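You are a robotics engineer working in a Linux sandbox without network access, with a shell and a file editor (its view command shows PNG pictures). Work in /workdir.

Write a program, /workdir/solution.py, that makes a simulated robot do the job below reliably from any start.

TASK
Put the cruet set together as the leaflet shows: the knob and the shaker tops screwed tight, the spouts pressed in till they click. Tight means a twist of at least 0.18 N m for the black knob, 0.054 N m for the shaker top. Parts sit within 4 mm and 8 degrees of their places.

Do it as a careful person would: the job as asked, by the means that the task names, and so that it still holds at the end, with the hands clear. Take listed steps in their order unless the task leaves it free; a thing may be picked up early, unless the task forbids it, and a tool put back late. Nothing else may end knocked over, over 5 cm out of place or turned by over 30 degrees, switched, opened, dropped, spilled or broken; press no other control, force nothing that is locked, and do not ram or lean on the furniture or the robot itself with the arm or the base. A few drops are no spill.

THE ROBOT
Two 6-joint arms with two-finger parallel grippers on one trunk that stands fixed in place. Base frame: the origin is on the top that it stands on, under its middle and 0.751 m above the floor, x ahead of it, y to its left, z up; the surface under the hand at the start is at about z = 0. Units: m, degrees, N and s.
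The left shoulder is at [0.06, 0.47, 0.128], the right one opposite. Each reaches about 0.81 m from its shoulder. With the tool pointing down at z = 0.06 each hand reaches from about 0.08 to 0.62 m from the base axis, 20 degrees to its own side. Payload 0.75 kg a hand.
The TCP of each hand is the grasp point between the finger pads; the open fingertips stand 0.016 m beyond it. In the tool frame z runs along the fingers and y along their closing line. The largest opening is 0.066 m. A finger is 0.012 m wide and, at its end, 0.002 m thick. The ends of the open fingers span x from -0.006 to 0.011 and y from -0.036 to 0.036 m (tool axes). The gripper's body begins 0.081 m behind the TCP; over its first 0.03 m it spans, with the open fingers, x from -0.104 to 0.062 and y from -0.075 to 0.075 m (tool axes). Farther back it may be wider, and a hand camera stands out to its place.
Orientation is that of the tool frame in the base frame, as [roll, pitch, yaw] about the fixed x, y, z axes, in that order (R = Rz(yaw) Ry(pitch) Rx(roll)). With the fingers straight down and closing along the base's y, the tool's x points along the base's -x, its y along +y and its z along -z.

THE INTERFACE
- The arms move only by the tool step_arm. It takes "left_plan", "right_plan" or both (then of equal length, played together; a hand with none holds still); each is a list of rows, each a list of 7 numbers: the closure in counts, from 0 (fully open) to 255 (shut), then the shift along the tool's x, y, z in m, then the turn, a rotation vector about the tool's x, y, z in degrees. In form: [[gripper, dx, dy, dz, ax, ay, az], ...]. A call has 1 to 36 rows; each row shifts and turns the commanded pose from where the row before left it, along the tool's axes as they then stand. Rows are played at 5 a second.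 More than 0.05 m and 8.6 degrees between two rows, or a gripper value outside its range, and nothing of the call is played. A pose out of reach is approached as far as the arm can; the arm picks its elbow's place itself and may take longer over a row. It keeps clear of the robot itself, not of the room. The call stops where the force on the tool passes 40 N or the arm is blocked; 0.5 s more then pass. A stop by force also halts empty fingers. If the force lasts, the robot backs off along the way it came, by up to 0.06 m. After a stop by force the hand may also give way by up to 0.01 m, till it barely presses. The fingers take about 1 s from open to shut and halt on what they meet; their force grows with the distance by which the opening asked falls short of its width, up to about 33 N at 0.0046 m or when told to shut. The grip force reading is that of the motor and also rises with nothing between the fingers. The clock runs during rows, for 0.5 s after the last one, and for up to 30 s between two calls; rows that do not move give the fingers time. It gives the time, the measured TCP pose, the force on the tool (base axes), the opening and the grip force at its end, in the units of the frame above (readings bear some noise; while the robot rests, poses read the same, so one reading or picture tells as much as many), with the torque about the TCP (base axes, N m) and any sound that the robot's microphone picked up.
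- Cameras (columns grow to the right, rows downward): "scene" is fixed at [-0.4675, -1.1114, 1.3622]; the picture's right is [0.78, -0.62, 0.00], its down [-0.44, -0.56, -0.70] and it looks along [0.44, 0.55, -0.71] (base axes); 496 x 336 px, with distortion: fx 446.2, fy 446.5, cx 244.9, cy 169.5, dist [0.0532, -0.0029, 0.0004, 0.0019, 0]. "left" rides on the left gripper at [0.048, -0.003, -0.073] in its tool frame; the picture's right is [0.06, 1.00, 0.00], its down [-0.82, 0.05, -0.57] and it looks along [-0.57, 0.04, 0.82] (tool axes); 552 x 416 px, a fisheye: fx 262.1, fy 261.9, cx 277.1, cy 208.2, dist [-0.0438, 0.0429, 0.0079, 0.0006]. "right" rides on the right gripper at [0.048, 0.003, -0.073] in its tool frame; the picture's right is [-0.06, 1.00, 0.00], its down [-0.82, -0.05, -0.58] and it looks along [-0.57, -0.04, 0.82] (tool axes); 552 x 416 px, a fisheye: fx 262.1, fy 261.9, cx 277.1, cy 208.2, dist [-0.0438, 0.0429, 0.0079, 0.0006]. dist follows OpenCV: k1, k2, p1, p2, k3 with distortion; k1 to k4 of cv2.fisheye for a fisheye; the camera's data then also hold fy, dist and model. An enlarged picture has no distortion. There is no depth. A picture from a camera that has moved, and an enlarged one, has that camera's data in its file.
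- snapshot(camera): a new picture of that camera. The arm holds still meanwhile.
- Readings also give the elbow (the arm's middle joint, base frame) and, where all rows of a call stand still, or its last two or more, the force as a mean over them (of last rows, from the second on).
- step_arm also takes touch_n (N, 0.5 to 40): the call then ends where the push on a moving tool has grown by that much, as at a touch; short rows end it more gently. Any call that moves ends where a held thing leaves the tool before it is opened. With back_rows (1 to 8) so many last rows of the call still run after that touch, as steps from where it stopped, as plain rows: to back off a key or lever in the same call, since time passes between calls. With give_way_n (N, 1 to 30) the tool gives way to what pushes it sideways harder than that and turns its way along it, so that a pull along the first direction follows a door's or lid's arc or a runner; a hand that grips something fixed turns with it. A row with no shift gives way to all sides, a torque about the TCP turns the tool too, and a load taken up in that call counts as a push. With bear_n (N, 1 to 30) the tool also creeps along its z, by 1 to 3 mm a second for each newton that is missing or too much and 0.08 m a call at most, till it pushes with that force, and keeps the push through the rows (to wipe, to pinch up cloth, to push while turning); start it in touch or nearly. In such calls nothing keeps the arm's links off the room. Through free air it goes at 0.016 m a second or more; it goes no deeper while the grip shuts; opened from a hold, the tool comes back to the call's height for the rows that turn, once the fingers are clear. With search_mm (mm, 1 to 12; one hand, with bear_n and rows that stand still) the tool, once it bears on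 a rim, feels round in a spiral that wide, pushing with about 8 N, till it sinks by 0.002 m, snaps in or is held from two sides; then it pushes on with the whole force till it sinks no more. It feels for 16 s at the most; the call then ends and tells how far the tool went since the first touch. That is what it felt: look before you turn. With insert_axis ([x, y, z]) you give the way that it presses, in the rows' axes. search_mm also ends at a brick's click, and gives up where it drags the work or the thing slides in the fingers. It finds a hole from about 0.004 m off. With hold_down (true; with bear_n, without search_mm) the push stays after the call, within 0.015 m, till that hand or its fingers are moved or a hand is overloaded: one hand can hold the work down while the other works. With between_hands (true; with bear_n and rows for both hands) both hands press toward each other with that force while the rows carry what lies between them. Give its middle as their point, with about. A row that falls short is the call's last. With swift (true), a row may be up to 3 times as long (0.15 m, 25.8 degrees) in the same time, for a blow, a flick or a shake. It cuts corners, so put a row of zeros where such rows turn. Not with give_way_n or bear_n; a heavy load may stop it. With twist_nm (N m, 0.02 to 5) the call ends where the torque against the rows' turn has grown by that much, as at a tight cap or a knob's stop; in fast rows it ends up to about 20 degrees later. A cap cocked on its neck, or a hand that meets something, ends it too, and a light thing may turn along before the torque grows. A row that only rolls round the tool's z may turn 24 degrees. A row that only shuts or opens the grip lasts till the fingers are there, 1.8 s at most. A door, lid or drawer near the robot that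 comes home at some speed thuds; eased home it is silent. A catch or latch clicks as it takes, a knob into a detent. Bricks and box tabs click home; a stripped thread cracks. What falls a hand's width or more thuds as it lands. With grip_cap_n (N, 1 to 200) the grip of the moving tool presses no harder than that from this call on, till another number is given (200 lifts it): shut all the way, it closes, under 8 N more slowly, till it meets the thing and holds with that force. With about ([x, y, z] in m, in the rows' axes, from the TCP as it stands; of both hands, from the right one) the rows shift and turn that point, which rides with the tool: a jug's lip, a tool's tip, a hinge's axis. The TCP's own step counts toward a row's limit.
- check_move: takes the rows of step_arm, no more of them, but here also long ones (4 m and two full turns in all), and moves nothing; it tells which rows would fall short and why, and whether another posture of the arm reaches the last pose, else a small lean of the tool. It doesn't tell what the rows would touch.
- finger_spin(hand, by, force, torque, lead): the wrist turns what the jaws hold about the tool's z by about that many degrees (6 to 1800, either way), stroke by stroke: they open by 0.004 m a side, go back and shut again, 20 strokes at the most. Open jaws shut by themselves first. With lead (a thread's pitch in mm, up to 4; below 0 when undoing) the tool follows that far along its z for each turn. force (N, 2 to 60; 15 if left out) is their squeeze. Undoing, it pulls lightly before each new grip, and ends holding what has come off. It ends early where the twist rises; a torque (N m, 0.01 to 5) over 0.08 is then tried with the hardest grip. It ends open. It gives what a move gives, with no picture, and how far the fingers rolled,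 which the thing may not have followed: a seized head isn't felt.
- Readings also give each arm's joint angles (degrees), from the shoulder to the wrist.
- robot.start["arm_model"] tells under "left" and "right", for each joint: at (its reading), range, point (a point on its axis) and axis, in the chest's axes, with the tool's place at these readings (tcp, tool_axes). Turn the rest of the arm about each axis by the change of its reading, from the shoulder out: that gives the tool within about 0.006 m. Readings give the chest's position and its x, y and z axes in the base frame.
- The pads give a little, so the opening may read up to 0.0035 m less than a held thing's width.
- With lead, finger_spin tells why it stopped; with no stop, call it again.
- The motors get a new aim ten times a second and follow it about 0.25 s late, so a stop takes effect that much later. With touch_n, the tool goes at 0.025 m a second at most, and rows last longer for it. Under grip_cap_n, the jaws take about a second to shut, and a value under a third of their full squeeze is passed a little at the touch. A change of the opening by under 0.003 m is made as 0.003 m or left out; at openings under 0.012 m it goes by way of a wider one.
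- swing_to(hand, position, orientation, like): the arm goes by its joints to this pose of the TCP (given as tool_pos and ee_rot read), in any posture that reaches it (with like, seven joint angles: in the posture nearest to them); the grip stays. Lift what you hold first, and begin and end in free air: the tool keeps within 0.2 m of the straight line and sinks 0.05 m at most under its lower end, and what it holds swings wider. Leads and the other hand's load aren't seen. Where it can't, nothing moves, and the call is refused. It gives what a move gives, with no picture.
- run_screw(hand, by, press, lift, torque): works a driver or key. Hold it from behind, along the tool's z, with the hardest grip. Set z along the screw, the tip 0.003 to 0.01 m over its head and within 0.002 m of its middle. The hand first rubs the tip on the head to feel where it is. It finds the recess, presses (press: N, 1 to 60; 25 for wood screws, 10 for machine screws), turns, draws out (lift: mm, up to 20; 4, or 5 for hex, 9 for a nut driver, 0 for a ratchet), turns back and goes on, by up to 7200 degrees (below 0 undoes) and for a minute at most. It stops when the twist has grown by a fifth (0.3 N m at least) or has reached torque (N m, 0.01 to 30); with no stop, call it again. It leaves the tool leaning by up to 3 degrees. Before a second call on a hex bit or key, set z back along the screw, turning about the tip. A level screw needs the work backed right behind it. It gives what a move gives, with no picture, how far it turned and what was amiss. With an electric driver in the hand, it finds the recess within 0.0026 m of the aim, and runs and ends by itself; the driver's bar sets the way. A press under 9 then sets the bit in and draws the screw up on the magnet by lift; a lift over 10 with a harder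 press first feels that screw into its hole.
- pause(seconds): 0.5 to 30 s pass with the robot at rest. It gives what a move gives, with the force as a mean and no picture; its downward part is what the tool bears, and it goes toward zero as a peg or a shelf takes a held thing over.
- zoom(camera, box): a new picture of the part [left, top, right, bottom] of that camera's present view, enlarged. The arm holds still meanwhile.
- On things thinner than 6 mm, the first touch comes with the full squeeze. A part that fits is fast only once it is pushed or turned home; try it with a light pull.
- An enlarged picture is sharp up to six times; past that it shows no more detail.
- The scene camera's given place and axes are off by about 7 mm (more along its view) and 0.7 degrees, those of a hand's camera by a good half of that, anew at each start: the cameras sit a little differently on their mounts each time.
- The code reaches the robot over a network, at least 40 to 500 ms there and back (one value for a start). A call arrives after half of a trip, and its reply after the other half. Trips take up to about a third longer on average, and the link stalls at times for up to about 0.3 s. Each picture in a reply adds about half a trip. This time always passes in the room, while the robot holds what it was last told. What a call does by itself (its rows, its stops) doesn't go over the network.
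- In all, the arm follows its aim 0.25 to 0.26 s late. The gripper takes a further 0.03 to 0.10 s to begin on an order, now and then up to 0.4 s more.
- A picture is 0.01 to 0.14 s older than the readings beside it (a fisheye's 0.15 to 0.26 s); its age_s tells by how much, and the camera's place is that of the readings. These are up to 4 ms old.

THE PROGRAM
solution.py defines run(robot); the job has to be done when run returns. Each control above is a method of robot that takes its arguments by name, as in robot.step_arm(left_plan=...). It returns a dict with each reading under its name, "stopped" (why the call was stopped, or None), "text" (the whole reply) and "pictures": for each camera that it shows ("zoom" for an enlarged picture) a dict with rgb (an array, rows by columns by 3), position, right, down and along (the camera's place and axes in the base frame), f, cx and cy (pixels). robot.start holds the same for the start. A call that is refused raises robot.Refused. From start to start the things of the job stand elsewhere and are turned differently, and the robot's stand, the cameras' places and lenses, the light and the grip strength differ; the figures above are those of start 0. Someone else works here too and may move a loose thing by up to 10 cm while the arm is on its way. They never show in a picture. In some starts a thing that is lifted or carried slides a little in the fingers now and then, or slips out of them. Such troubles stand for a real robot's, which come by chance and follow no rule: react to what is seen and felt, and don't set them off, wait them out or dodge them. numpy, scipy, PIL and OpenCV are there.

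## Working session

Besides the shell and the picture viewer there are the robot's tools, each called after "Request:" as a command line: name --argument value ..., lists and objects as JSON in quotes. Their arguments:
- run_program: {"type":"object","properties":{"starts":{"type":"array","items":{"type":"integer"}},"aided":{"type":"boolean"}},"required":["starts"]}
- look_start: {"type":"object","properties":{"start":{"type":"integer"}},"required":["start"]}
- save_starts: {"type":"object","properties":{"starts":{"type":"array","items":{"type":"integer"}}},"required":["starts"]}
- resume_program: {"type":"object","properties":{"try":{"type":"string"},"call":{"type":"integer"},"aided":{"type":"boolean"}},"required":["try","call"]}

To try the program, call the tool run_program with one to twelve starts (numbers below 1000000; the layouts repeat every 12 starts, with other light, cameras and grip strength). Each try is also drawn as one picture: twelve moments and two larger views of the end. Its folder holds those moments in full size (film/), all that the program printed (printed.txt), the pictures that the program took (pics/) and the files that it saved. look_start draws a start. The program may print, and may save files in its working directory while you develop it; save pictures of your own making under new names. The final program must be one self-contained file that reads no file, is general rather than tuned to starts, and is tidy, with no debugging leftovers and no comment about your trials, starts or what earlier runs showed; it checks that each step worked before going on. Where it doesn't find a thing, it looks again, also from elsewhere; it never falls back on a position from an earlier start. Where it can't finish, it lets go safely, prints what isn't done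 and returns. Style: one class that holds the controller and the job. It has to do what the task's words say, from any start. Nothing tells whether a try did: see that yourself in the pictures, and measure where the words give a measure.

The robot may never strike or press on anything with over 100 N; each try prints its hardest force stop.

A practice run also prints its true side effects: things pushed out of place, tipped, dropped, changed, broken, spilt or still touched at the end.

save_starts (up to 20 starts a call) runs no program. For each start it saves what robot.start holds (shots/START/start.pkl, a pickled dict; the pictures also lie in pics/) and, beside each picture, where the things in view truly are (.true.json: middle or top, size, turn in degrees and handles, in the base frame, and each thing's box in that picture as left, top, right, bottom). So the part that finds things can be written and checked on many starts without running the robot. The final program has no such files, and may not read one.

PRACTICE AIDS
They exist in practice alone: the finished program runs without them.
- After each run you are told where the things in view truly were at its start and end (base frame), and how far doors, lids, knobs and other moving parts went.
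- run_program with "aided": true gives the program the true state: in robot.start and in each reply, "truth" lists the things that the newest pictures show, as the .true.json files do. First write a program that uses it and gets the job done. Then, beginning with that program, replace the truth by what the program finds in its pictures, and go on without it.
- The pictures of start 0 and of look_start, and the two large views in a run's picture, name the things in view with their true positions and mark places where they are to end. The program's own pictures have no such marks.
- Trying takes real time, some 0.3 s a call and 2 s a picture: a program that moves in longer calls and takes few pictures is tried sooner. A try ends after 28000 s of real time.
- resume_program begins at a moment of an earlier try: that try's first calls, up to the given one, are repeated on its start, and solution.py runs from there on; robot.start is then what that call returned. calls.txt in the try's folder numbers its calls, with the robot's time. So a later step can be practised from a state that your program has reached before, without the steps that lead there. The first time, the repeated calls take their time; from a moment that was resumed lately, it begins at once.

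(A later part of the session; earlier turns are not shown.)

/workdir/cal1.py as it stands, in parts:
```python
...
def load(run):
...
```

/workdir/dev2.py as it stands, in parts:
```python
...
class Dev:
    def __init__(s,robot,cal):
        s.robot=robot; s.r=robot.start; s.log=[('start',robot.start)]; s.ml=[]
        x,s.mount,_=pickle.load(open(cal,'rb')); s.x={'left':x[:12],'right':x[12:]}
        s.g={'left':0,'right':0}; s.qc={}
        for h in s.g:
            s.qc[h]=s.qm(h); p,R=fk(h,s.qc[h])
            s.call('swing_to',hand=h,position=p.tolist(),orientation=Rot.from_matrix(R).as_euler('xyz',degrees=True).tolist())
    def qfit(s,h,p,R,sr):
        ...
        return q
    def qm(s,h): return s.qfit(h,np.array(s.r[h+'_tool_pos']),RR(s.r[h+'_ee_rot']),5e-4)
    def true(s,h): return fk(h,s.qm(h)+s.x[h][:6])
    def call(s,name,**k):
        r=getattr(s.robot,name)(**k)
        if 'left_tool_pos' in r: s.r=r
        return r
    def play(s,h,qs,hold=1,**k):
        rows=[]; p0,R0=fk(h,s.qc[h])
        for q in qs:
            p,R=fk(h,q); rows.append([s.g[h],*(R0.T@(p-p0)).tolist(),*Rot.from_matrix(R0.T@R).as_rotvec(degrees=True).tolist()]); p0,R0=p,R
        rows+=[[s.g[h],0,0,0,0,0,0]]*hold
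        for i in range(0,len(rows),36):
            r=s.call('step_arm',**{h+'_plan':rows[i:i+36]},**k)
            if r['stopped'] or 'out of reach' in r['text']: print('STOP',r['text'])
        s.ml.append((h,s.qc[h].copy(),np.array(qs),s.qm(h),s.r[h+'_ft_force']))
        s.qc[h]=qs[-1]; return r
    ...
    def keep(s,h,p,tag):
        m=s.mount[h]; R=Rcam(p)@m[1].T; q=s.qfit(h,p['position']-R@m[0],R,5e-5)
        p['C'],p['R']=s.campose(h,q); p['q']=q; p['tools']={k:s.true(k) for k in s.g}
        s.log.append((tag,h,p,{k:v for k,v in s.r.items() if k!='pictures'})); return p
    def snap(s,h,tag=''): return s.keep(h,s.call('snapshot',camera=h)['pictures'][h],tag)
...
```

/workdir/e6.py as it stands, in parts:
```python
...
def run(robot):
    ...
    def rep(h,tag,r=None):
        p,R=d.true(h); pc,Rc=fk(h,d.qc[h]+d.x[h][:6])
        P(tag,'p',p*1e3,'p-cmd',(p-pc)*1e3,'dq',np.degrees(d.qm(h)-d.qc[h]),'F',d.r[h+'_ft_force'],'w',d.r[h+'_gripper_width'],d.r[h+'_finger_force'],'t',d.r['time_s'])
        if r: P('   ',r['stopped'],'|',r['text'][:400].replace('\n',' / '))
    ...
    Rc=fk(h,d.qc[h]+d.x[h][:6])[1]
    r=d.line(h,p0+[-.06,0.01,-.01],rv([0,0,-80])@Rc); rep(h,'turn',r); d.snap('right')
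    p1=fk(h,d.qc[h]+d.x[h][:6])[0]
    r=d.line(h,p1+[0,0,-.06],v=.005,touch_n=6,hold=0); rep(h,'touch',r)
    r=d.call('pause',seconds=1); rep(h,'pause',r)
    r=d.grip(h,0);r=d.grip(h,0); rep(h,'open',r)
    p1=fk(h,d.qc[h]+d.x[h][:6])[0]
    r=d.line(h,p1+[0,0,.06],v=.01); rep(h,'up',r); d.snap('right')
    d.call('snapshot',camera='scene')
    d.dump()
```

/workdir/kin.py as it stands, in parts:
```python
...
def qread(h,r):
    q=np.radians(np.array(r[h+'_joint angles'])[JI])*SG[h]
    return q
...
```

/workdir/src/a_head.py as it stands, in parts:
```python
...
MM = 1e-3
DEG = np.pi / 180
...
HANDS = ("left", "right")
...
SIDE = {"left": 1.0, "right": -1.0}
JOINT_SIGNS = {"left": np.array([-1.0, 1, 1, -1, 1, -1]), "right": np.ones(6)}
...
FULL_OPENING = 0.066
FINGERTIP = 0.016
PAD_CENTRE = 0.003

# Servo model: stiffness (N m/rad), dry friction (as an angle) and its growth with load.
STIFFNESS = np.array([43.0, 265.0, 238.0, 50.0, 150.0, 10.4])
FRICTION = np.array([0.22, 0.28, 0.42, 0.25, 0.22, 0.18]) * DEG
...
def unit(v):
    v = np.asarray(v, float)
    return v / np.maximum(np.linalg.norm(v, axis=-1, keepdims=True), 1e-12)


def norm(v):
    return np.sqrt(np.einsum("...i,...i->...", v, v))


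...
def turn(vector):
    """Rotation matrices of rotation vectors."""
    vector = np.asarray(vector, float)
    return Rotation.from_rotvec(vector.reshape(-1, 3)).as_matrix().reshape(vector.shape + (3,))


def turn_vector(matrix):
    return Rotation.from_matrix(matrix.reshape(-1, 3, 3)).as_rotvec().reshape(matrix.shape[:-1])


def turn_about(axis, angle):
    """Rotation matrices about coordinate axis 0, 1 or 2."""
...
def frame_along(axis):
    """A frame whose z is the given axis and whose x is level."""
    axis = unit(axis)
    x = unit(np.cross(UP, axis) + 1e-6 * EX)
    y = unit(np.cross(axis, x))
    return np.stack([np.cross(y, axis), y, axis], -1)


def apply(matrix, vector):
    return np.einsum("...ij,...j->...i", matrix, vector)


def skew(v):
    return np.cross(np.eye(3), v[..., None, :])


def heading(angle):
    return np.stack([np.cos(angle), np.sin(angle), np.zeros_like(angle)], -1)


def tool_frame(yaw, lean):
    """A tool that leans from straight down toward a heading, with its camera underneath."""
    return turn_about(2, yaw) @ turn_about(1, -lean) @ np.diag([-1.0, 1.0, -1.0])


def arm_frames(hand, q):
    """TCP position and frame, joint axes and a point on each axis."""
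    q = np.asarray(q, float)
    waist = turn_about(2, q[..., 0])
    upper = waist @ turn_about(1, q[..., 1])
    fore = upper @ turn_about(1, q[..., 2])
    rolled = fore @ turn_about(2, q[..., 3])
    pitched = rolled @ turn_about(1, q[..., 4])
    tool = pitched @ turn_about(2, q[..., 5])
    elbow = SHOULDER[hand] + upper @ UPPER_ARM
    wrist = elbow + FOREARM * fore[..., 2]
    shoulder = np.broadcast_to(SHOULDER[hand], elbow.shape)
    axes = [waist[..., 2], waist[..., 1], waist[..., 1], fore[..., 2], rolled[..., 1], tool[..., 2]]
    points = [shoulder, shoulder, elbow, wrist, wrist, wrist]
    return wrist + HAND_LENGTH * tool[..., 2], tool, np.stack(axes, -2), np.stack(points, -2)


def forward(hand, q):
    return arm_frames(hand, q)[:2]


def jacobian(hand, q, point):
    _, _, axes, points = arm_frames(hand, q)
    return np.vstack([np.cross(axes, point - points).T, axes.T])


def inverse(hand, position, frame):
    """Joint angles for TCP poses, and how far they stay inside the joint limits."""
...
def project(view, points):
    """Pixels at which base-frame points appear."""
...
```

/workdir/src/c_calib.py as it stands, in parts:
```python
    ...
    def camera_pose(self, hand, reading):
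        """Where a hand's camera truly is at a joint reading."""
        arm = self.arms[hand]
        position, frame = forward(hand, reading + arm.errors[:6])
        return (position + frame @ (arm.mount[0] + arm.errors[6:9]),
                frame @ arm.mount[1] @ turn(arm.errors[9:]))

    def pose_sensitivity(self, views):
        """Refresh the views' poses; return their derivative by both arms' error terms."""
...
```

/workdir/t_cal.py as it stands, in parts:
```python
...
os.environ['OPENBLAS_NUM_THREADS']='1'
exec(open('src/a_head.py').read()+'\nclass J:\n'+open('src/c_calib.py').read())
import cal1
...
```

View /workdir/v/m.png

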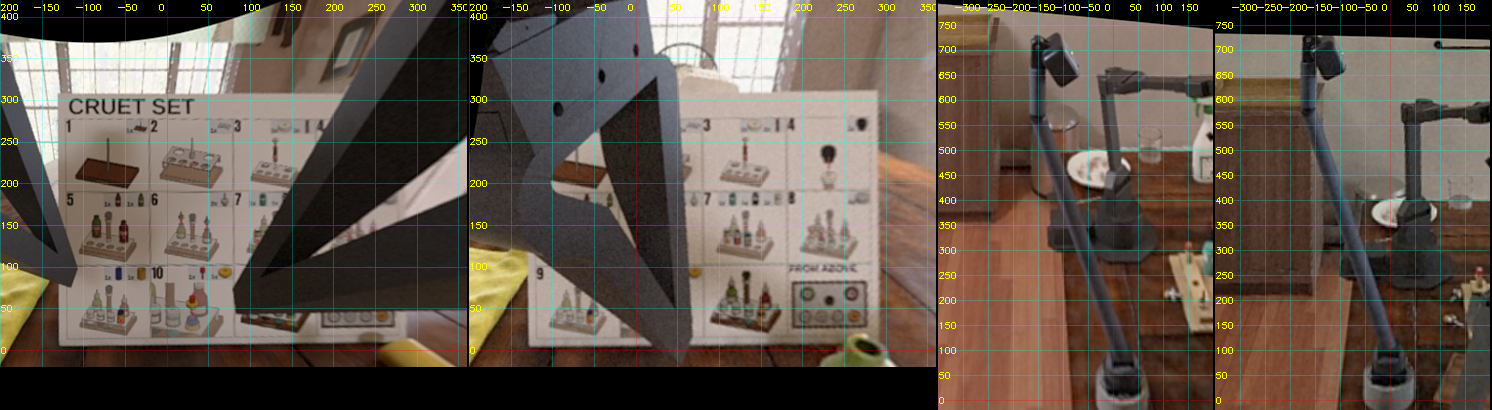

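```bash
cd /workdir/src; cat > a_world.py <<'E'


# A solid is one row: centre (3), frame (9), half sizes (3), radius at the bottom and the top.
def box(low, high):
    low, high = np.array(low) * MM, np.array(high) * MM
    return np.r_[(low + high) / 2, np.eye(3).ravel(), (high - low) / 2, 0, 0]


def cone(bottom, top, radius, top_radius=None, at=(0, 0)):
    radii = [radius, radius if top_radius is None else top_radius]
    return np.r_[np.r_[at, (bottom + top) / 2] * MM, np.eye(3).ravel(),
                 np.r_[0, 0, (top - bottom) / 2, radii] * MM]


def rod_between(start, end, radius):
    return np.r_[(start + end) / 2, frame_along(end - start).ravel(),
                 0, 0, norm(end - start) / 2, radius, radius]


def placed_solids(solids, position, frame):
    moved = np.array(solids, float)
    moved[:, :3] = position + moved[:, :3] @ frame.T
    moved[:, 3:12] = (frame @ moved[:, 3:12].reshape(-1, 3, 3)).reshape(-1, 9)
    return moved


def solid_distance(solid, points):
    local = (points - solid[:3]) @ solid[3:12].reshape(3, 3)
    half, (bottom, top) = solid[12:15], solid[15:]
    along = abs(local[..., 2]) - half[2]
    if bottom or top:
        slope = (top - bottom) / (2 * half[2])
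        radius = (top + bottom) / 2 + slope * np.clip(local[..., 2], -half[2], half[2])
        across = (norm(local[..., :2]) - radius) / np.hypot(1, slope)
    else:
        x, y = abs(local[..., 0]) - half[0], abs(local[..., 1]) - half[1]
        across = np.where((x > 0) & (y > 0), np.hypot(x, y), np.maximum(x, y))
    return np.where((across > 0) & (along > 0), np.hypot(across, along), np.maximum(across, along))


def distance_to(solids, points, limit):
    """Signed distance from each point to the nearest solid, exact up to the limit."""
    flat = points.reshape(-1, 3)
    nearest = np.full(len(flat), float(limit))
    if len(solids) and len(flat):
        extent = solids[:, 12:15] + solids[:, 15:].max(1)[:, None] * [1, 1, 0]
        extent = apply(abs(solids[:, 3:12]).reshape(-1, 3, 3), extent) + limit
        low, high = solids[:, :3] - extent, solids[:, :3] + extent
        x, y, z = np.ascontiguousarray(flat.T)
        for k in np.flatnonzero(((low < flat.max(0)) & (high > flat.min(0))).all(1)):
            near = np.flatnonzero((z < high[k, 2]) & (y > low[k, 1]) & (y < high[k, 1])
                                  & (x > low[k, 0]) & (x < high[k, 0]))
            if len(near):
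                nearest[near] = np.minimum(nearest[near], solid_distance(solids[k], flat[near]))
    return nearest.reshape(points.shape[:-1])


def finger_balls():
    """Balls (x, y, z, radius) that fill one finger, y counted from its tip's inner face."""
    balls = []
    for z in (14.5, 11, 7, 2, -4, -11, -20, -31, -44, -58):
        inner = 0.095 * (16 - z)
        radius = (np.interp(z, [-45, -33, 6, 16], [27, 24, 5.5, 2.5]) - inner) / 2
        low = np.interp(z, [-45, -35, 0, 16], [-23, -19, -6, -1.5]) + radius
        high = np.interp(z, [-45, -35, 0, 16], [31, 23, 12, 8.5]) - radius
        balls += [(x, inner + radius, z, radius) for x in np.linspace(low, high, 3)]
    return np.array(balls) * MM


FINGER_BALLS = finger_balls()
BODY_BALLS = np.array(
    [(x, y, -85, 15) for x in (-7, 7) for y in range(-62, 63, 31)]
    + [(34, 0, -82, 13), (52, 0, -80, 13), (-45, 0, -112, 16), (-82, -6, -113, 24), (-82, 6, -113, 24),
       (-8, 0, -114, 28), (0, 0, -150, 32), (0, 0, -198, 38)]) * MM
HAND_SOLIDS = np.array([box((-23, -60, -72), (31, 60, 16)), box((-22, -76, -100), (64, 76, -70)),
                        box((-106, -24, -136), (22, 24, -92)), cone(-235, -130, 36)])
ROBOT_SOLIDS = np.array(
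    [box((-2000, -2000, -200), (2000, 2000, 0)), cone(0, 95, 52),
     rod_between(np.array([0, 0, 0.07]), np.array([-0.17, 0, 0.64]), 0.025)]
    + [solid for y in (-470, 470) for solid in (cone(0, 12, 108, at=(60, y)), cone(0, 160, 68, at=(60, y)))])


def hand_balls(opening):
    finger = FINGER_BALLS + [0, opening / 2, 0, 0]
    return np.vstack([finger, finger * [1, -1, 1, 1], BODY_BALLS])
E
cat > b_motion.py <<'E'


class Setback(Exception):
    """A step went wrong in a way that calls for another look and another try."""


class CruetAssembler:
    """Controller for both arms, and the assembly job."""

    def __init__(self, robot):
        self.robot = robot
        self.reply = robot.start
        self.random = np.random.default_rng(0)
        self.things = {}
        self.fixtures = []
        self.views = []
        self.arms = {}
        for hand in HANDS:
            picture = robot.start["pictures"][hand]
            self.arms[hand] = Record(
                errors=np.zeros(12), mount=None, lens=None, reading=None, command=None, anchored=False,
                direction=np.zeros(6), drift=np.zeros((6, 2)), closure=0, opening=FULL_OPENING,
                doubt=np.tile(np.diag([(0.3 * DEG) ** 2, 0.1]), (6, 1, 1)), held=None)
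            self.take_readings(hand)
            position, frame = forward(hand, self.arms[hand].reading)
            self.arms[hand].mount = (frame.T @ (picture["position"] - position),
                                     frame.T @ self.picture_frame(picture))
            self.arms[hand].command = self.arms[hand].reading
        for hand in HANDS:
            self.arms[hand].lens = self.make_view(hand, robot.start["pictures"][hand])
            self.views.append(self.arms[hand].lens)

    # ------------------------------------------------------------------ readings

    def call(self, name, **arguments):
        reply = getattr(self.robot, name)(**arguments)
        if "left_tool_pos" in reply:
            self.reply = reply
            for hand in HANDS:
                self.take_readings(hand)
        return reply

    def take_readings(self, hand):
        """Joint angles that agree best with the rounded angle and pose readings."""
        arm, reply = self.arms[hand], self.reply
        rounded = np.delete(reply[hand + "_joint angles"], 2) * DEG * JOINT_SIGNS[hand]
        position, frame = forward(hand, rounded)
        read = Rotation.from_euler("xyz", reply[hand + "_ee_rot"], degrees=True).as_matrix()
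        weight = np.repeat([16.0, 1.0], 3)
        gap = np.r_[reply[hand + "_tool_pos"] - position, turn_vector(read @ frame.T)]
        rows = np.vstack([jacobian(hand, rounded, position) * weight[:, None], np.eye(6)])
        arm.reading = rounded + np.linalg.lstsq(rows, np.r_[gap * weight, np.zeros(6)], rcond=None)[0]
        arm.opening = reply[hand + "_gripper_width"]

    def joints(self, hand):
        return self.arms[hand].reading + self.arms[hand].errors[:6]

    def pose(self, hand):
        return forward(hand, self.joints(hand))

    # ------------------------------------------------------------------ servoing

    def servo_lag(self, hand, q):
        """Gravity sag and half the friction band of each joint."""
        position, frame, axes, points = arm_frames(hand, q)
        held = self.arms[hand].held
        masses = LINK_MASSES + (held.thing.shape.mass if held else 0,)
        centres = (points[2], points[3], points[3] + 0.1 * frame[:, 2], position)
        torque = sum(-9.81 * mass * np.cross(axes, centre - points)[:, 2] * (np.arange(6) < carriers)
                     for mass, centre, carriers in zip(masses, centres, (2, 3, 6, 6)))
        sag = torque / STIFFNESS
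        return sag, FRICTION + LOAD_FRICTION * abs(sag)

    def command_for(self, hand, reading):
        arm = self.arms[hand]
        sag, band = self.servo_lag(hand, reading)
        return reading - sag - arm.drift[:, 0] + arm.direction * band * (1 + arm.drift[:, 1])

    def learn_lag(self, hand, travelled):
        """Kalman update of each joint's offset and friction from where it came to rest."""
        arm = self.arms[hand]
        surprise = self.command_for(hand, arm.reading) - arm.command
        row = np.stack([np.ones(6), -arm.direction * self.servo_lag(hand, arm.reading)[1]], 1)
        arm.doubt[:, 0, 0] += (0.25 * DEG) ** 2 * min(1.0, 0.08 + travelled / (15 * DEG))
        spread = apply(arm.doubt, row)
        gain = spread / (dot(row, spread) + (0.13 * DEG) ** 2)[:, None]
        arm.drift += gain * np.clip(surprise, -DEG, DEG)[:, None]
        arm.drift[:, 1] = np.clip(arm.drift[:, 1], -0.7, 1.0)
        arm.doubt -= gain[:, :, None] * spread[:, None, :]

    def lose_anchor(self, hand):
        """The robot has changed the commanded pose by itself: estimate it."""
        arm = self.arms[hand]
        arm.direction = np.zeros(6)
        arm.command = self.command_for(hand, arm.reading)
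        arm.anchored = False

    def anchor(self, hand):
        """Make the commanded pose known again; only in free air."""
        arm = self.arms[hand]
        if arm.anchored:
            return
        position, frame = forward(hand, arm.command)
        angles = Rotation.from_matrix(frame).as_euler("xyz", degrees=True)
        try:
            self.call("swing_to", hand=hand, position=position.tolist(), orientation=angles.tolist(),
                      like=list(self.reply[hand + "_joint angles"]))
        except self.robot.Refused:
            return
        arm.anchored = True
        arm.drift[:, 0] = 0
        arm.doubt[:, 0, 0] = (0.3 * DEG) ** 2

    def rows_for(self, hand, path):
        """step_arm rows that take the true joints along a path, allowing for sag and friction."""
        arm = self.arms[hand]
        rows, expected = [], arm.reading
        for q in path:
            move = q - arm.errors[:6] - expected
            moving = abs(move) > 0.05 * DEG
            arm.direction = np.where(moving, np.sign(move), arm.direction)
            expected = expected + move * moving
            command = self.command_for(hand, expected)
            for pieces in itertools.count(1):
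                positions, frames = forward(hand, np.linspace(arm.command, command, pieces + 1))
                back = np.swapaxes(frames[:-1], 1, 2)
                shifts, turns = apply(back, np.diff(positions, axis=0)), turn_vector(back @ frames[1:]) / DEG
                if norm(shifts).max() < 0.049 and norm(turns).max() < 8.5:
                    break
            rows += [[arm.closure] + row for row in np.hstack([shifts, turns]).tolist()]
            arm.command = command
        return rows

    def send(self, hand, rows, **options):
        """Play rows; tells whether all of them ran."""
        for first in range(0, len(rows), 36):
            reply = self.call("step_arm", **{hand + "_plan": rows[first:first + 36]}, **options)
            if reply["stopped"] or "out of reach" in reply["text"]:
                self.lose_anchor(hand)
                return False
        return True

    def still_rows(self, hand, count):
        return [[self.arms[hand].closure] + [0.0] * 6] * count

    def follow(self, hand, path, free=True):
        """Move along true joint angles; in free air the servo model learns from the result."""
        arm = self.arms[hand]
        start = arm.reading
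        if not self.send(hand, self.rows_for(hand, path) + self.still_rows(hand, 1)):
            raise Setback("the %s arm was stopped: %s" % (hand, self.reply["stopped"]))
        if free:
            self.learn_lag(hand, abs(arm.reading - start)[:5].max())

    def straight_path(self, hand, position, frame, step, start=None):
        """Joint path along a straight line of the TCP."""
        origin, attitude = start or self.pose(hand)
        twist = turn_vector(frame @ attitude.T)
        count = int(max(norm(position - origin) / step, norm(twist) / (5 * DEG))) + 1
        share = np.arange(1, count + 1)[:, None] / count
        path, slack = inverse(hand, origin + share * (position - origin), turn(share * twist) @ attitude)
        if slack.min() < -6 * DEG or path[:, 2].min() < 14 * DEG:
            raise Setback("the %s arm cannot move straight there" % hand)
        return path

    def move_straight(self, hand, position, frame=None, step=0.012, free=True):
        frame = self.pose(hand)[1] if frame is None else frame
        self.follow(hand, self.straight_path(hand, position, frame, step), free)

    def set_opening(self, hand, width, **options):
        arm = self.arms[hand]
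        arm.closure = int(round(255 * np.clip(1 - width / FULL_OPENING, 0, 1)))
        return self.send(hand, self.still_rows(hand, 2), **options)

    # ------------------------------------------------------------------ obstacles and paths

    def thing_solids(self, thing):
        return placed_solids(thing.shape.solids, thing.position, thing.frame)

    def scenery(self, without=()):
        """Solids of everything that stands in the room."""
        held = [arm.held.thing.name for arm in self.arms.values() if arm.held]
        things = [self.thing_solids(thing) for name, thing in self.things.items()
                  if name not in without and name not in held]
        return np.vstack([ROBOT_SOLIDS] + self.fixtures + things)

    def arm_solids(self, hand):
        position, frame, _, points = arm_frames(hand, self.joints(hand))
        solids = [placed_solids(HAND_SOLIDS, position, frame),
                  rod_between(points[1], points[2], 0.05), rod_between(points[2], points[3], 0.04)]
        held = self.arms[hand].held
        if held:
            solids.append(placed_solids(held.thing.shape.solids, position + frame @ held.position,
                                        frame @ held.frame))
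        return np.vstack(solids)

    def obstacles(self, hand, without=()):
        return np.vstack([self.scenery(without), self.arm_solids(OTHER[hand])])

    def load_balls(self, held):
        balls = held.thing.shape.balls.copy()
        balls[:, :3] = held.position + balls[:, :3] @ held.frame.T
        return balls

    def moving_balls(self, hand):
        arm = self.arms[hand]
        balls = hand_balls(arm.opening)
        return np.vstack([balls, self.load_balls(arm.held)]) if arm.held else balls

    @staticmethod
    def clearance(hand, q, balls, solids, limit=0.03):
        """Least distance from the hand's balls and the forearm to the solids, for each posture."""
        position, frame, _, points = arm_frames(hand, q)
        centres = position[..., None, :] + balls[:, :3] @ np.swapaxes(frame, -1, -2)
        gaps = np.full(centres.shape[:-1], float(limit))
        for group in (balls[:, 3] <= 0.016, balls[:, 3] > 0.016):
            if group.any():
                radii = balls[group, 3]
                gaps[..., group] = distance_to(solids, centres[..., group, :], limit + radii.max()) - radii
        elbow, wrist = points[..., 2:3, :], points[..., 3:4, :]
        forearm = wrist + np.linspace(0.15, 1, 6)[:, None] * (elbow - wrist)
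        forearm_gap = distance_to(solids, forearm, limit + 0.035) - 0.035
        bulky = (balls[:, 2] > -0.13) & (balls[:, 3] > 0.012)
        offset, back = centres[..., bulky, :] - wrist, unit(elbow - wrist)
        own_gap = norm(offset - np.maximum(dot(offset, back), 0)[..., None] * back) - balls[bulky, 3] - 0.02
        return np.minimum(np.concatenate([gaps, forearm_gap, own_gap], -1).min(-1), limit)

    @staticmethod
    def joint_path(hand, corners, step):
        """Evenly timed postures along straight joint moves, easing in and out."""
        dense = np.vstack([np.linspace(a, b, 30, endpoint=False) for a, b in zip(corners, corners[1:])]
                          + [corners[-1]])
        positions, frames = forward(hand, dense)
        turned = norm(turn_vector(np.swapaxes(frames[:-1], 1, 2) @ frames[1:]))
        effort = np.maximum.reduce([norm(np.diff(positions, axis=0)), turned * 0.25,
                                    abs(np.diff(dense, axis=0)).max(1) * 0.2])
        way = np.r_[0, np.cumsum(effort + 1e-9)]
        speeds = np.r_[0.5, np.ones(int(way[-1] / step)), 0.6, 0.25]
        marks = np.cumsum(speeds) / speeds.sum() * way[-1]
        return np.stack([np.interp(marks, way, column) for column in dense.T], 1)

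    @staticmethod
    def raised(hand, q, height):
        """A posture with the hand higher: straight up if the arm can, else by the shoulder."""
        position, frame = forward(hand, q)
        lifted, slack = inverse(hand, position + height * UP, frame)
        if slack > 0 and abs(lifted - q).max() < 70 * DEG:
            return lifted
        reach = max(norm((position - SHOULDER[hand])[:2]), 0.25)
        return np.maximum(q - np.eye(6)[1] * height / reach, JOINT_LOW)

    def find_route(self, hand, goal, margin):
        start, balls, solids = self.joints(hand), self.moving_balls(hand), self.obstacles(hand)
        ends = self.clearance(hand, np.array([start, goal]), balls, solids, margin)
        tips = forward(hand, np.array([start, goal]))[0]

        def is_free(corners):
            path = self.joint_path(hand, corners, 0.012)
            away = np.maximum(norm(forward(hand, path)[0][:, None] - tips), 0.1 * norm(path[:, None] - [start, goal]))
            needed = np.minimum((ends - 1.5 * MM + 0.15 * away).min(1), margin - 1e-6)
            return (self.clearance(hand, path, balls, solids, margin) >= needed).all()

        heights = sorted(itertools.product((0, 0.05, 0.11, 0.19), repeat=2), key=sum)
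        for up, down in heights:
            corners = [start, self.raised(hand, start, up) if up else start,
                       self.raised(hand, goal, down) if down else goal, goal]
            if is_free(corners):
                return corners
        for _ in range(120):
            up, down = self.random.uniform(0.02, 0.15, 2)
            middle = start + self.random.uniform(0.2, 0.8, 6) * (goal - start)
            middle = self.raised(hand, middle + self.random.normal(0, 12 * DEG, 6), self.random.uniform(0.05, 0.25))
            corners = [start, self.raised(hand, start, up), np.clip(middle, JOINT_LOW, JOINT_HIGH),
                       self.raised(hand, goal, down), goal]
            if is_free(corners):
                return corners
        return None

    def rest_posture(self, hand):
        return inverse(hand, np.array([0.3, 0.42 * SIDE[hand], 0.3]), tool_frame(-0.7 * SIDE[hand], 0.15))[0]

    def travel(self, hand, goal, margin=0.025, step=0.033):
        """Go to a posture round all that is known, moving the other arm away if need be."""
        corners = self.find_route(hand, goal, margin)
        if corners is None:
            other = OTHER[hand]
            aside = self.find_route(other, self.rest_posture(other), margin)
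            if aside is not None:
                self.anchor(other)
                self.follow(other, self.joint_path(other, aside, step))
            corners = self.find_route(hand, goal, margin) or self.find_route(hand, goal, margin / 2)
        if corners is None:
            raise Setback("no free way for the %s arm" % hand)
        self.anchor(hand)
        self.follow(hand, self.joint_path(hand, corners, step))

    # ------------------------------------------------------------------ pictures

    @staticmethod
    def picture_frame(picture):
        left, _, right = np.linalg.svd(np.array([picture["right"], picture["down"], picture["along"]]).T)
        return left @ right

    def arm_balls(self, hand):
        position, frame, _, points = arm_frames(hand, self.joints(hand))
        balls = hand_balls(self.arms[hand].opening)
        balls[:, :3] = position + balls[:, :3] @ frame.T
        links = np.vstack([np.linspace(points[1], points[2], 8), np.linspace(points[2], points[3], 8)])
        return np.vstack([balls, np.c_[links, np.full(len(links), 0.035)]])

    def make_view(self, hand, picture):
        view = Record(hand=hand, rgb=picture["rgb"], reading=self.arms[hand].reading,
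                      focal=np.array([picture["f"], picture.get("fy", picture["f"])]),
                      middle=np.array([picture["cx"], picture["cy"]]),
                      dist=np.r_[picture["dist"][::-1], 1] if picture.get("model") == "fisheye" else None,
                      postures={name: (arm.reading, arm.opening) for name, arm in self.arms.items()})
        view.centre, view.frame = self.camera_pose(hand, view.reading)
        return view

    def snapshot(self, hand):
        return self.make_view(hand, self.call("snapshot", camera=hand)["pictures"][hand])

E
cd ..; cat > lib.py <<'E'
# offline loader: builds the solution's namespace from src/
import os,glob
os.environ['OPENBLAS_NUM_THREADS']='1'
for _f in sorted(glob.glob('/workdir/src/*.py')): pass
exec(compile(''.join(open(f).read() for f in sorted(glob.glob('/workdir/src/[a-y]*.py'))),'/workdir/v/built.py','exec'))
open('/workdir/v/built.py','w').write(''.join(open(f).read() for f in sorted(glob.glob('/workdir/src/[a-y]*.py'))))
import pickle,sys,time,json
np.set_printoptions(precision=2,suppress=True,linewidth=190); cv2.setNumThreads(1)
def fake(start):
    return CruetAssembler(Record(start=pickle.load(open(f'/workdir/shots/{start}/start.pkl','rb'))))
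def hcat(ims):
    h=max(i.shape[0] for i in ims); return np.hstack([np.pad(i,((0,h-i.shape[0]),(0,2),(0,0))) for i in ims])
def vcat(ims):
    w=max(i.shape[1] for i in ims); return np.vstack([np.pad(i,((0,2),(0,w-i.shape[1]),(0,0))) for i in ims])
def grid(ims,n): return vcat([hcat(ims[i:i+n]) for i in range(0,len(ims),n)])
def bright(rgb): return (255*(rgb[:,:,::-1]/255.)**.7).astype(np.uint8).copy()
E
cat > t_balls.py <<'E'
from lib import *
log=pickle.load(open('runs/009_start0/log.pkl','rb'))[1:]
def asview(p): return Record(rgb=p['rgb'],centre=p['C'],frame=p['R'],focal=np.array([p['f'],p.get('fy',p['f'])]),middle=np.array([p['cx'],p['cy']]),dist=np.r_[p['dist'][::-1],1] if p.get('model')=='fisheye' else None)
ims=[]
for tag,h,p,r in log:
    if tag.startswith('gripper') or tag in('fing0',) or (tag=='v' and len(ims)<6):
        v=asview(p); im=bright(v.rgb); hh='left' if tag!='v' else h
        pos,R=p['tools'][hh]; B=hand_balls(.066)
        if tag=='v': B=B[:60]
        for b in B:
            c=pos+R@b[:3]; F=frame_along(c-v.centre); a=np.linspace(0,6.3,30)
            uv=project(v,c+b[3]*heading(a)@F.T); cv2.polylines(im,[np.round(uv).astype(np.int32)],True,(0,255,0),1)
        ims.append(im)
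cv2.imwrite('v/m.png',grid(ims,3))
j=fake(0)
for s in range(12):
    j=fake(s); print([ (np.round(a.mount[0]*1e3,1).tolist(),np.round(turn_vector(a.mount[1])/DEG,1).tolist()) for a in j.arms.values()],[np.round(j.pose(h)[0],2).tolist() for h in HANDS])
E
python3 t_balls.py
```

```text
[([48.4, -2.6, -74.4], [-28.1, -26.4, 83.6]), ([47.8, 2.4, -72.7], [-26.9, -28.5, 90.2])] [[0.29, 0.04, 0.26], [0.3, -0.29, 0.32]]
[([48.2, -2.7, -74.4], [-28.2, -26.4, 83.6]), ([47.4, 2.7, -72.5], [-27.0, -28.5, 90.3])] [[0.29, 0.01, 0.21], [0.32, -0.27, 0.25]]
[([48.4, -2.7, -74.4], [-28.1, -26.5, 83.5]), ([47.5, 2.7, -72.4], [-26.9, -28.6, 90.2])] [[0.35, 0.05, 0.21], [0.32, -0.27, 0.3]]
[([48.5, -2.4, -74.3], [-28.1, -26.3, 83.7]), ([47.7, 2.4, -72.3], [-26.8, -28.5, 90.3])] [[0.35, 0.04, 0.21], [0.37, -0.41, 0.29]]
[([48.7, -2.9, -74.3], [-28.1, -26.4, 83.7]), ([47.4, 2.7, -72.3], [-26.9, -28.5, 90.3])] [[0.34, 0.08, 0.21], [0.35, -0.23, 0.24]]
[([48.6, -2.7, -74.3], [-28.1, -26.3, 83.7]), ([47.6, 2.8, -72.4], [-26.9, -28.5, 90.3])] [[0.35, 0.06, 0.21], [0.34, -0.24, 0.25]]
[([48.3, -2.9, -74.3], [-28.2, -26.6, 83.6]), ([47.6, 2.4, -72.3], [-26.9, -28.6, 90.2])] [[0.29, 0.01, 0.21], [0.33, -0.31, 0.31]]
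[([48.4, -2.6, -74.3], [-28.2, -26.5, 83.6]), ([47.7, 2.3, -72.7], [-26.9, -28.6, 90.2])] [[0.29, 0.02, 0.26], [0.32, -0.27, 0.3]]
[([48.5, -2.6, -74.2], [-28.1, -26.4, 83.6]), ([47.6, 2.6, -72.5], [-26.9, -28.5, 90.2])] [[0.35, 0.05, 0.21], [0.34, -0.24, 0.25]]
[([48.6, -2.8, -74.2], [-28.1, -26.4, 83.6]), ([47.5, 2.7, -72.4], [-26.9, -28.5, 90.2])] [[0.29, 0.02, 0.21], [0.29, -0.2, 0.3]]
[([48.3, -2.8, -74.1], [-28.1, -26.5, 83.6]), ([47.7, 2.6, -72.4], [-26.9, -28.6, 90.2])] [[0.29, 0.0, 0.21], [0.28, -0.22, 0.32]]
[([48.6, -2.8, -74.4], [-28.1, -26.5, 83.6]), ([47.6, 2.6, -72.6], [-26.8, -28.6, 90.2])] [[0.35, 0.03, 0.21], [0.28, -0.21, 0.31]]
```

View /workdir/v/m.png

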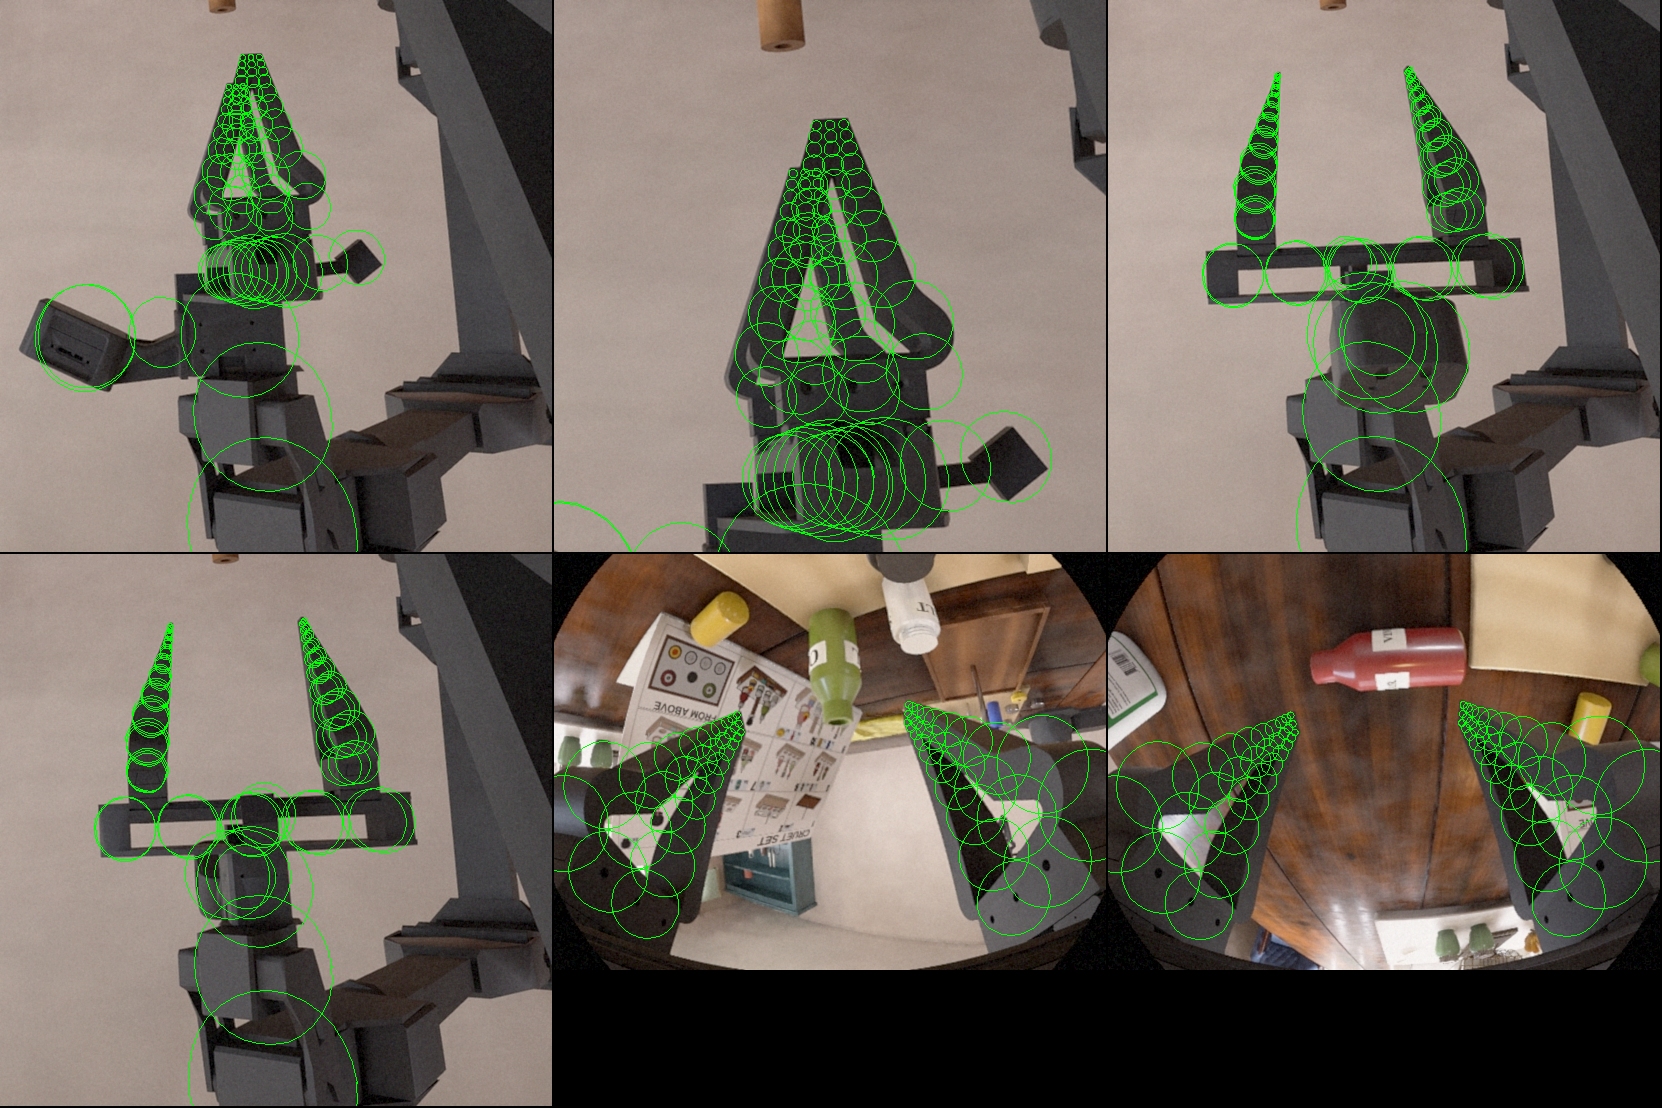

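```bash
cd /workdir; python3 - <<'E'
import re
s=open('src/a_world.py').read()
s=s.replace('''    + [(34, 0, -82, 13), (52, 0, -80, 13), (-45, 0, -112, 16), (-82, -6, -113, 24), (-82, 6, -113, 24),
       (-8, 0, -114, 28), (0, 0, -150, 32), (0, 0, -198, 38)]) * MM''','''    + [(x, y, z, 8) for x in (-14, 14) for y in (-69, 69) for z in (-78, -92)]
    + [(32, 0, -82, 10), (52, 0, -80, 12), (-26, 0, -102, 14), (-45, 0, -114, 15), (-8, 0, -114, 28),
       (0, 0, -150, 34), (0, 0, -198, 40)]
    + [(x, y, z, 18) for x, z in ((-72, -118), (-92, -108)) for y in (-9, 9)]) * MM''')
open('src/a_world.py','w').write(s)
s=open('src/a_head.py').read()
s=s.replace('''PAD_CENTRE = 0.003
''','''PAD_CENTRE = 0.003
CAMERA_PLACE = {"left": np.array([48.41, -2.72, -74.25]) * MM, "right": np.array([47.67, 2.52, -72.42]) * MM}
CAMERA_TURN = {"left": np.array([-28.08, -26.42, 83.62]) * DEG, "right": np.array([-26.9, -28.51, 90.19]) * DEG}
''')
open('src/a_head.py','w').write(s)
s=open('src/b_motion.py').read()
a=s.index('        for hand in HANDS:\n            picture = robot.start'); b=s.index('    # ------------------------------------------------------------------ readings')
s=s[:a]+'''        for hand in HANDS:
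            self.arms[hand] = Record(
                errors=np.zeros(12), mount=(CAMERA_PLACE[hand], turn(CAMERA_TURN[hand])), lens=None,
                reading=None, command=None, anchored=False, direction=np.zeros(6), drift=np.zeros((6, 2)),
                doubt=np.tile(np.diag([(0.3 * DEG) ** 2, 0.1]), (6, 1, 1)),
                closure=0, opening=FULL_OPENING, held=None)
            self.take_readings(hand)
            self.lose_anchor(hand)
        for hand in HANDS:
            self.arms[hand].lens = self.make_view(hand, robot.start["pictures"][hand])

'''+s[b:]
a=s.index('    def take_readings'); b=s.index('    def joints(self')
s=s[:a]+'''    @staticmethod
    def reconcile(hand, angles, position, frame, weights):
        """Joint angles that agree best with rounded angles and a rounded TCP pose."""
        origin, attitude = forward(hand, angles)
        weights = np.repeat(weights, 3)
        gap = np.r_[position - origin, turn_vector(frame @ attitude.T)]
        rows = np.vstack([jacobian(hand, angles, origin) * weights[:, None], np.eye(6)])
        return angles + np.linalg.lstsq(rows, np.r_[gap * weights, np.zeros(6)], rcond=None)[0]

    def take_readings(self, hand):
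        arm, reply = self.arms[hand], self.reply
        angles = np.delete(reply[hand + "_joint angles"], 2) * DEG * JOINT_SIGNS[hand]
        frame = Rotation.from_euler("xyz", reply[hand + "_ee_rot"], degrees=True).as_matrix()
        arm.reading = self.reconcile(hand, angles, reply[hand + "_tool_pos"], frame, [6.0, 0.6])
        arm.opening = reply[hand + "_gripper_width"]

'''+s[b:]
s=s.replace('''        view = Record(hand=hand, rgb=picture["rgb"], reading=self.arms[hand].reading,
''','''        place, attitude = self.arms[hand].mount
        frame = self.picture_frame(picture) @ attitude.T
        reading = self.reconcile(hand, self.arms[hand].reading, picture["position"] - frame @ place, frame, [8.0, 3.0])
        view = Record(hand=hand, rgb=picture["rgb"], reading=reading,
''')
open('src/b_motion.py','w').write(s)
E
cat > t_survey.py <<'E'
from lib import *
j=fake(0); rng=np.random.default_rng(int(sys.argv[1]))
g=cv2.imread('v/mask_r.png',0); mask=cv2.dilate((g<75).astype(np.uint8),np.ones((15,15)))>0
keep=np.vstack([ROBOT_SOLIDS,box((60,-560,0),(560,560,125)),box((170,-80,0),(400,80,185)),box((520,-300,0),(800,140,130)),box((590,-300,0),(800,140,275))])
G=np.array([(x,y,.02) for x in np.arange(.09,.56,.04) for y in np.arange(-.52,.5,.04) if min(np.hypot(x-.06,y-.47),np.hypot(x-.06,y+.47))>.11 and not(x>.5 and -.3<y) and not (x>.46 and y>.15)])
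Lm=np.array([(.524+.571*z,y,z) for y in np.linspace(-.27,.11,6) for z in np.linspace(.03,.24,4)]+[(rng.uniform(.1,.5),rng.uniform(-.45,.45),0) for _ in range(40)])
Lw=np.r_[np.full(24,8.),np.full(40,1.)]
def seen(v,P):
    uv=project(v,P); ok=(uv[:,0]>15)&(uv[:,0]<537)&(uv[:,1]>12)&(uv[:,1]<404)&(unit(P-v.centre)@v.frame[:,2]>.5)
    u=np.clip(uv,0,[551,415]).astype(int); return ok&~mask[u[:,1],u[:,0]]
C={h:[] for h in HANDS}
for h in HANDS:
    while len(C[h])<500:
        c=np.array([rng.integers(14,46)/100,rng.integers(0,50)/100*SIDE[h],rng.integers(18,32)/100,rng.integers(-18,18)*10,rng.integers(-5,12)*5,rng.integers(-3,4)*10])
        R=tool_frame(c[3]*DEG,c[4]*DEG)@turn_about(2,c[5]*DEG*0); q,sl=inverse(h,c[:3],R)
        if sl<5*DEG or abs(q[3])>95*DEG or j.clearance(h,q,hand_balls(.066),keep,.05)<.04: continue
        v=Record(**vars(j.arms[h].lens)); v.reading=q; S=j.pose_sensitivity([v])[0]
        d=G-v.centre; cov=seen(v,G)*np.minimum(1,.27/norm(d))*np.clip((-unit(d)[:,2]-.35)/.35,0,1)
        off=Lm-v.centre; dist=norm(off); w=seen(v,Lm)*Lw*np.minimum(1,.35/dist)**2/.002**2
        Jp=np.swapaxes(frame_along(off)[...,:2],1,2)/dist[:,None,None]; Jv=np.concatenate([-Jp,Jp@skew(off)],2)
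        W=w[:,None,None]
        C[h].append(Record(c=c,q=q,S=S,cov=cov,V=np.swapaxes(Jp,1,2)@Jp*W,W=np.swapaxes(Jv,1,2)@Jp*W,U=(np.swapaxes(Jv,1,2)@Jv*W).sum(0)))
prior=np.tile(np.repeat([1.5*DEG,8*MM,.35*DEG],[6,3,3]),2)**-2
A=[]
for n,h in enumerate(HANDS):
    for p,l in(((.28,0,.1),.5),((.3,.28*SIDE[h],.02),0.)):
        q,_=inverse(h,np.array(p),tool_frame(-SIDE[h]*.8,l)); a=np.zeros((3,24)); a[:,12*n:12*n+6]=jacobian(h,q,np.array(p))[:3]; A.append(a)
    A.append(2*np.eye(24)[12*n+6:12*n+9])
A=np.vstack(A)
def cost(S):
    n=len(S); V=sum(s.V for s in S)+np.eye(3); V[24:,2,2]+=1/MM**2*.3
    W=np.concatenate([s.W for s in S],1); red=-np.tensordot(W@np.linalg.inv(V),W,((0,2),(0,2)))
    for k,s in enumerate(S): red[6*k:6*k+6,6*k:6*k+6]+=s.U
    sl=np.hstack([np.vstack([s.S for s in S]),np.eye(6*n)])
    I=sl.T@red@sl+np.diag(np.r_[prior,np.tile(np.repeat([.3*MM,.05*DEG],3),n)**-2])
    P=np.linalg.solve(I,np.eye(len(I))[:,:24])[:24]; e=np.sqrt(np.trace(A@P@A.T)/len(A))*1e3
    cv=-np.sort(-np.array([s.cov for s in S]),0)[:4]; u=(np.array([1,1,1,.6])@(1-cv)**2)
    return e+1.2*np.sqrt((u**2).mean()),e,np.sqrt((u**2).mean()),(cv>.3).sum(0).min()
N=9; H=['left']*N+['right']*N; S=[C[h][rng.integers(500)] for h in H]; best=cost(S)
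for it in range(25000):
    k=rng.integers(2*N); T=list(S); T[k]=C[H[k]][rng.integers(500)]; c=cost(T)
    if c[0]<best[0]: S,best=T,c
print(best)
for h in HANDS:
    P=[s for s,hh in zip(S,H) if hh==h]; st=j.joints(h); en=j.rest_posture(h)
    Q=np.array([s.q for s in P]+[st,en]); D=abs(Q[:,None]-Q).max(-1)+.3*norm(Q[:,None]-Q)
    o=min(itertools.permutations(range(N)),key=lambda o:D[N,o[0]]+sum(D[a,b] for a,b in zip(o,o[1:]))+D[o[-1],N+1])
    print(h,[tuple([float(x) for x in P[i].c[:3]]+[int(x) for x in P[i].c[3:5]]) for i in o])
E
(python3 t_survey.py 1 > v/s1.txt &  python3 t_survey.py 2 > v/s2.txt; wait); cat v/s1.txt v/s2.txt
```

```text
Still running in the background as job /tmp/bash_jobs.1000/dd2ca92c47dc (pid 2253).
```

```bash
cd /workdir; cat v/s1.txt v/s2.txt; ps aux | grep t_survey | head
```

```text
agent     2347  0.0  0.0   4320  2656 ?        S    03:16   0:00 grep t_survey
```

```bash
cd /workdir; kill -- -$(cat /tmp/bash_jobs.1000/dd2ca92c47dc/pid); sed -i 's/np.concatenate(\[gaps, forearm_gap, own_gap\], -1)/np.concatenate([gaps, forearm_gap, 3 * own_gap], -1)/' src/b_motion.py; sed -i 's/for it in range(25000):/t0=time.time()\nwhile time.time()-t0<100:/' t_survey.py; (timeout 300 python3 t_survey.py 1 > v/s1.txt &  timeout 300 python3 t_survey.py 2 > v/s2.txt; wait); cat v/s1.txt v/s2.txt
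```

```text
(np.float64(0.7659004477864337), np.float64(0.5028325435077042), np.float64(0.21922325356560793), np.int64(3))
left [(0.21, 0.03, 0.26, 50, -20), (0.15, 0.16, 0.24, 70, -20), (0.4, 0.28, 0.2, 10, 25), (0.27, 0.42, 0.23, -30, -25), (0.44, 0.11, 0.21, -120, 40), (0.17, 0.15, 0.26, -140, -25), (0.33, 0.16, 0.22, -160, -20), (0.26, 0.36, 0.21, -120, -20), (0.28, 0.38, 0.2, -90, -5)]
right [(0.17, -0.17, 0.26, 10, -25), (0.15, -0.28, 0.21, 10, 35), (0.39, -0.32, 0.21, -140, -15), (0.23, -0.43, 0.25, -20, -25), (0.2, -0.42, 0.27, 10, -10), (0.33, -0.2, 0.23, 70, 50), (0.37, -0.19, 0.18, -170, -25), (0.35, -0.09, 0.25, 130, -25), (0.35, -0.49, 0.24, 40, -25)]
(np.float64(0.7514314208245462), np.float64(0.5178515047683094), np.float64(0.19464993004686398), np.int64(3))
left [(0.43, 0.16, 0.19, 110, -25), (0.18, 0.38, 0.19, 130, -25), (0.21, 0.24, 0.19, -30, 50), (0.18, 0.36, 0.19, 40, -15), (0.23, 0.13, 0.26, -10, -10), (0.25, 0.26, 0.23, -30, -20), (0.23, 0.31, 0.24, -130, -25), (0.36, 0.07, 0.27, 170, -20), (0.41, 0.42, 0.2, -90, 0)]
right [(0.21, -0.2, 0.19, 10, -20), (0.16, -0.22, 0.24, -10, 0), (0.32, -0.3, 0.22, -130, -20), (0.45, -0.48, 0.19, -30, -20), (0.36, -0.32, 0.23, 90, -25), (0.36, -0.32, 0.23, 90, -25), (0.31, -0.02, 0.28, -150, -25), (0.37, -0.47, 0.22, 150, -20), (0.45, -0.35, 0.23, 50, 45)]
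```

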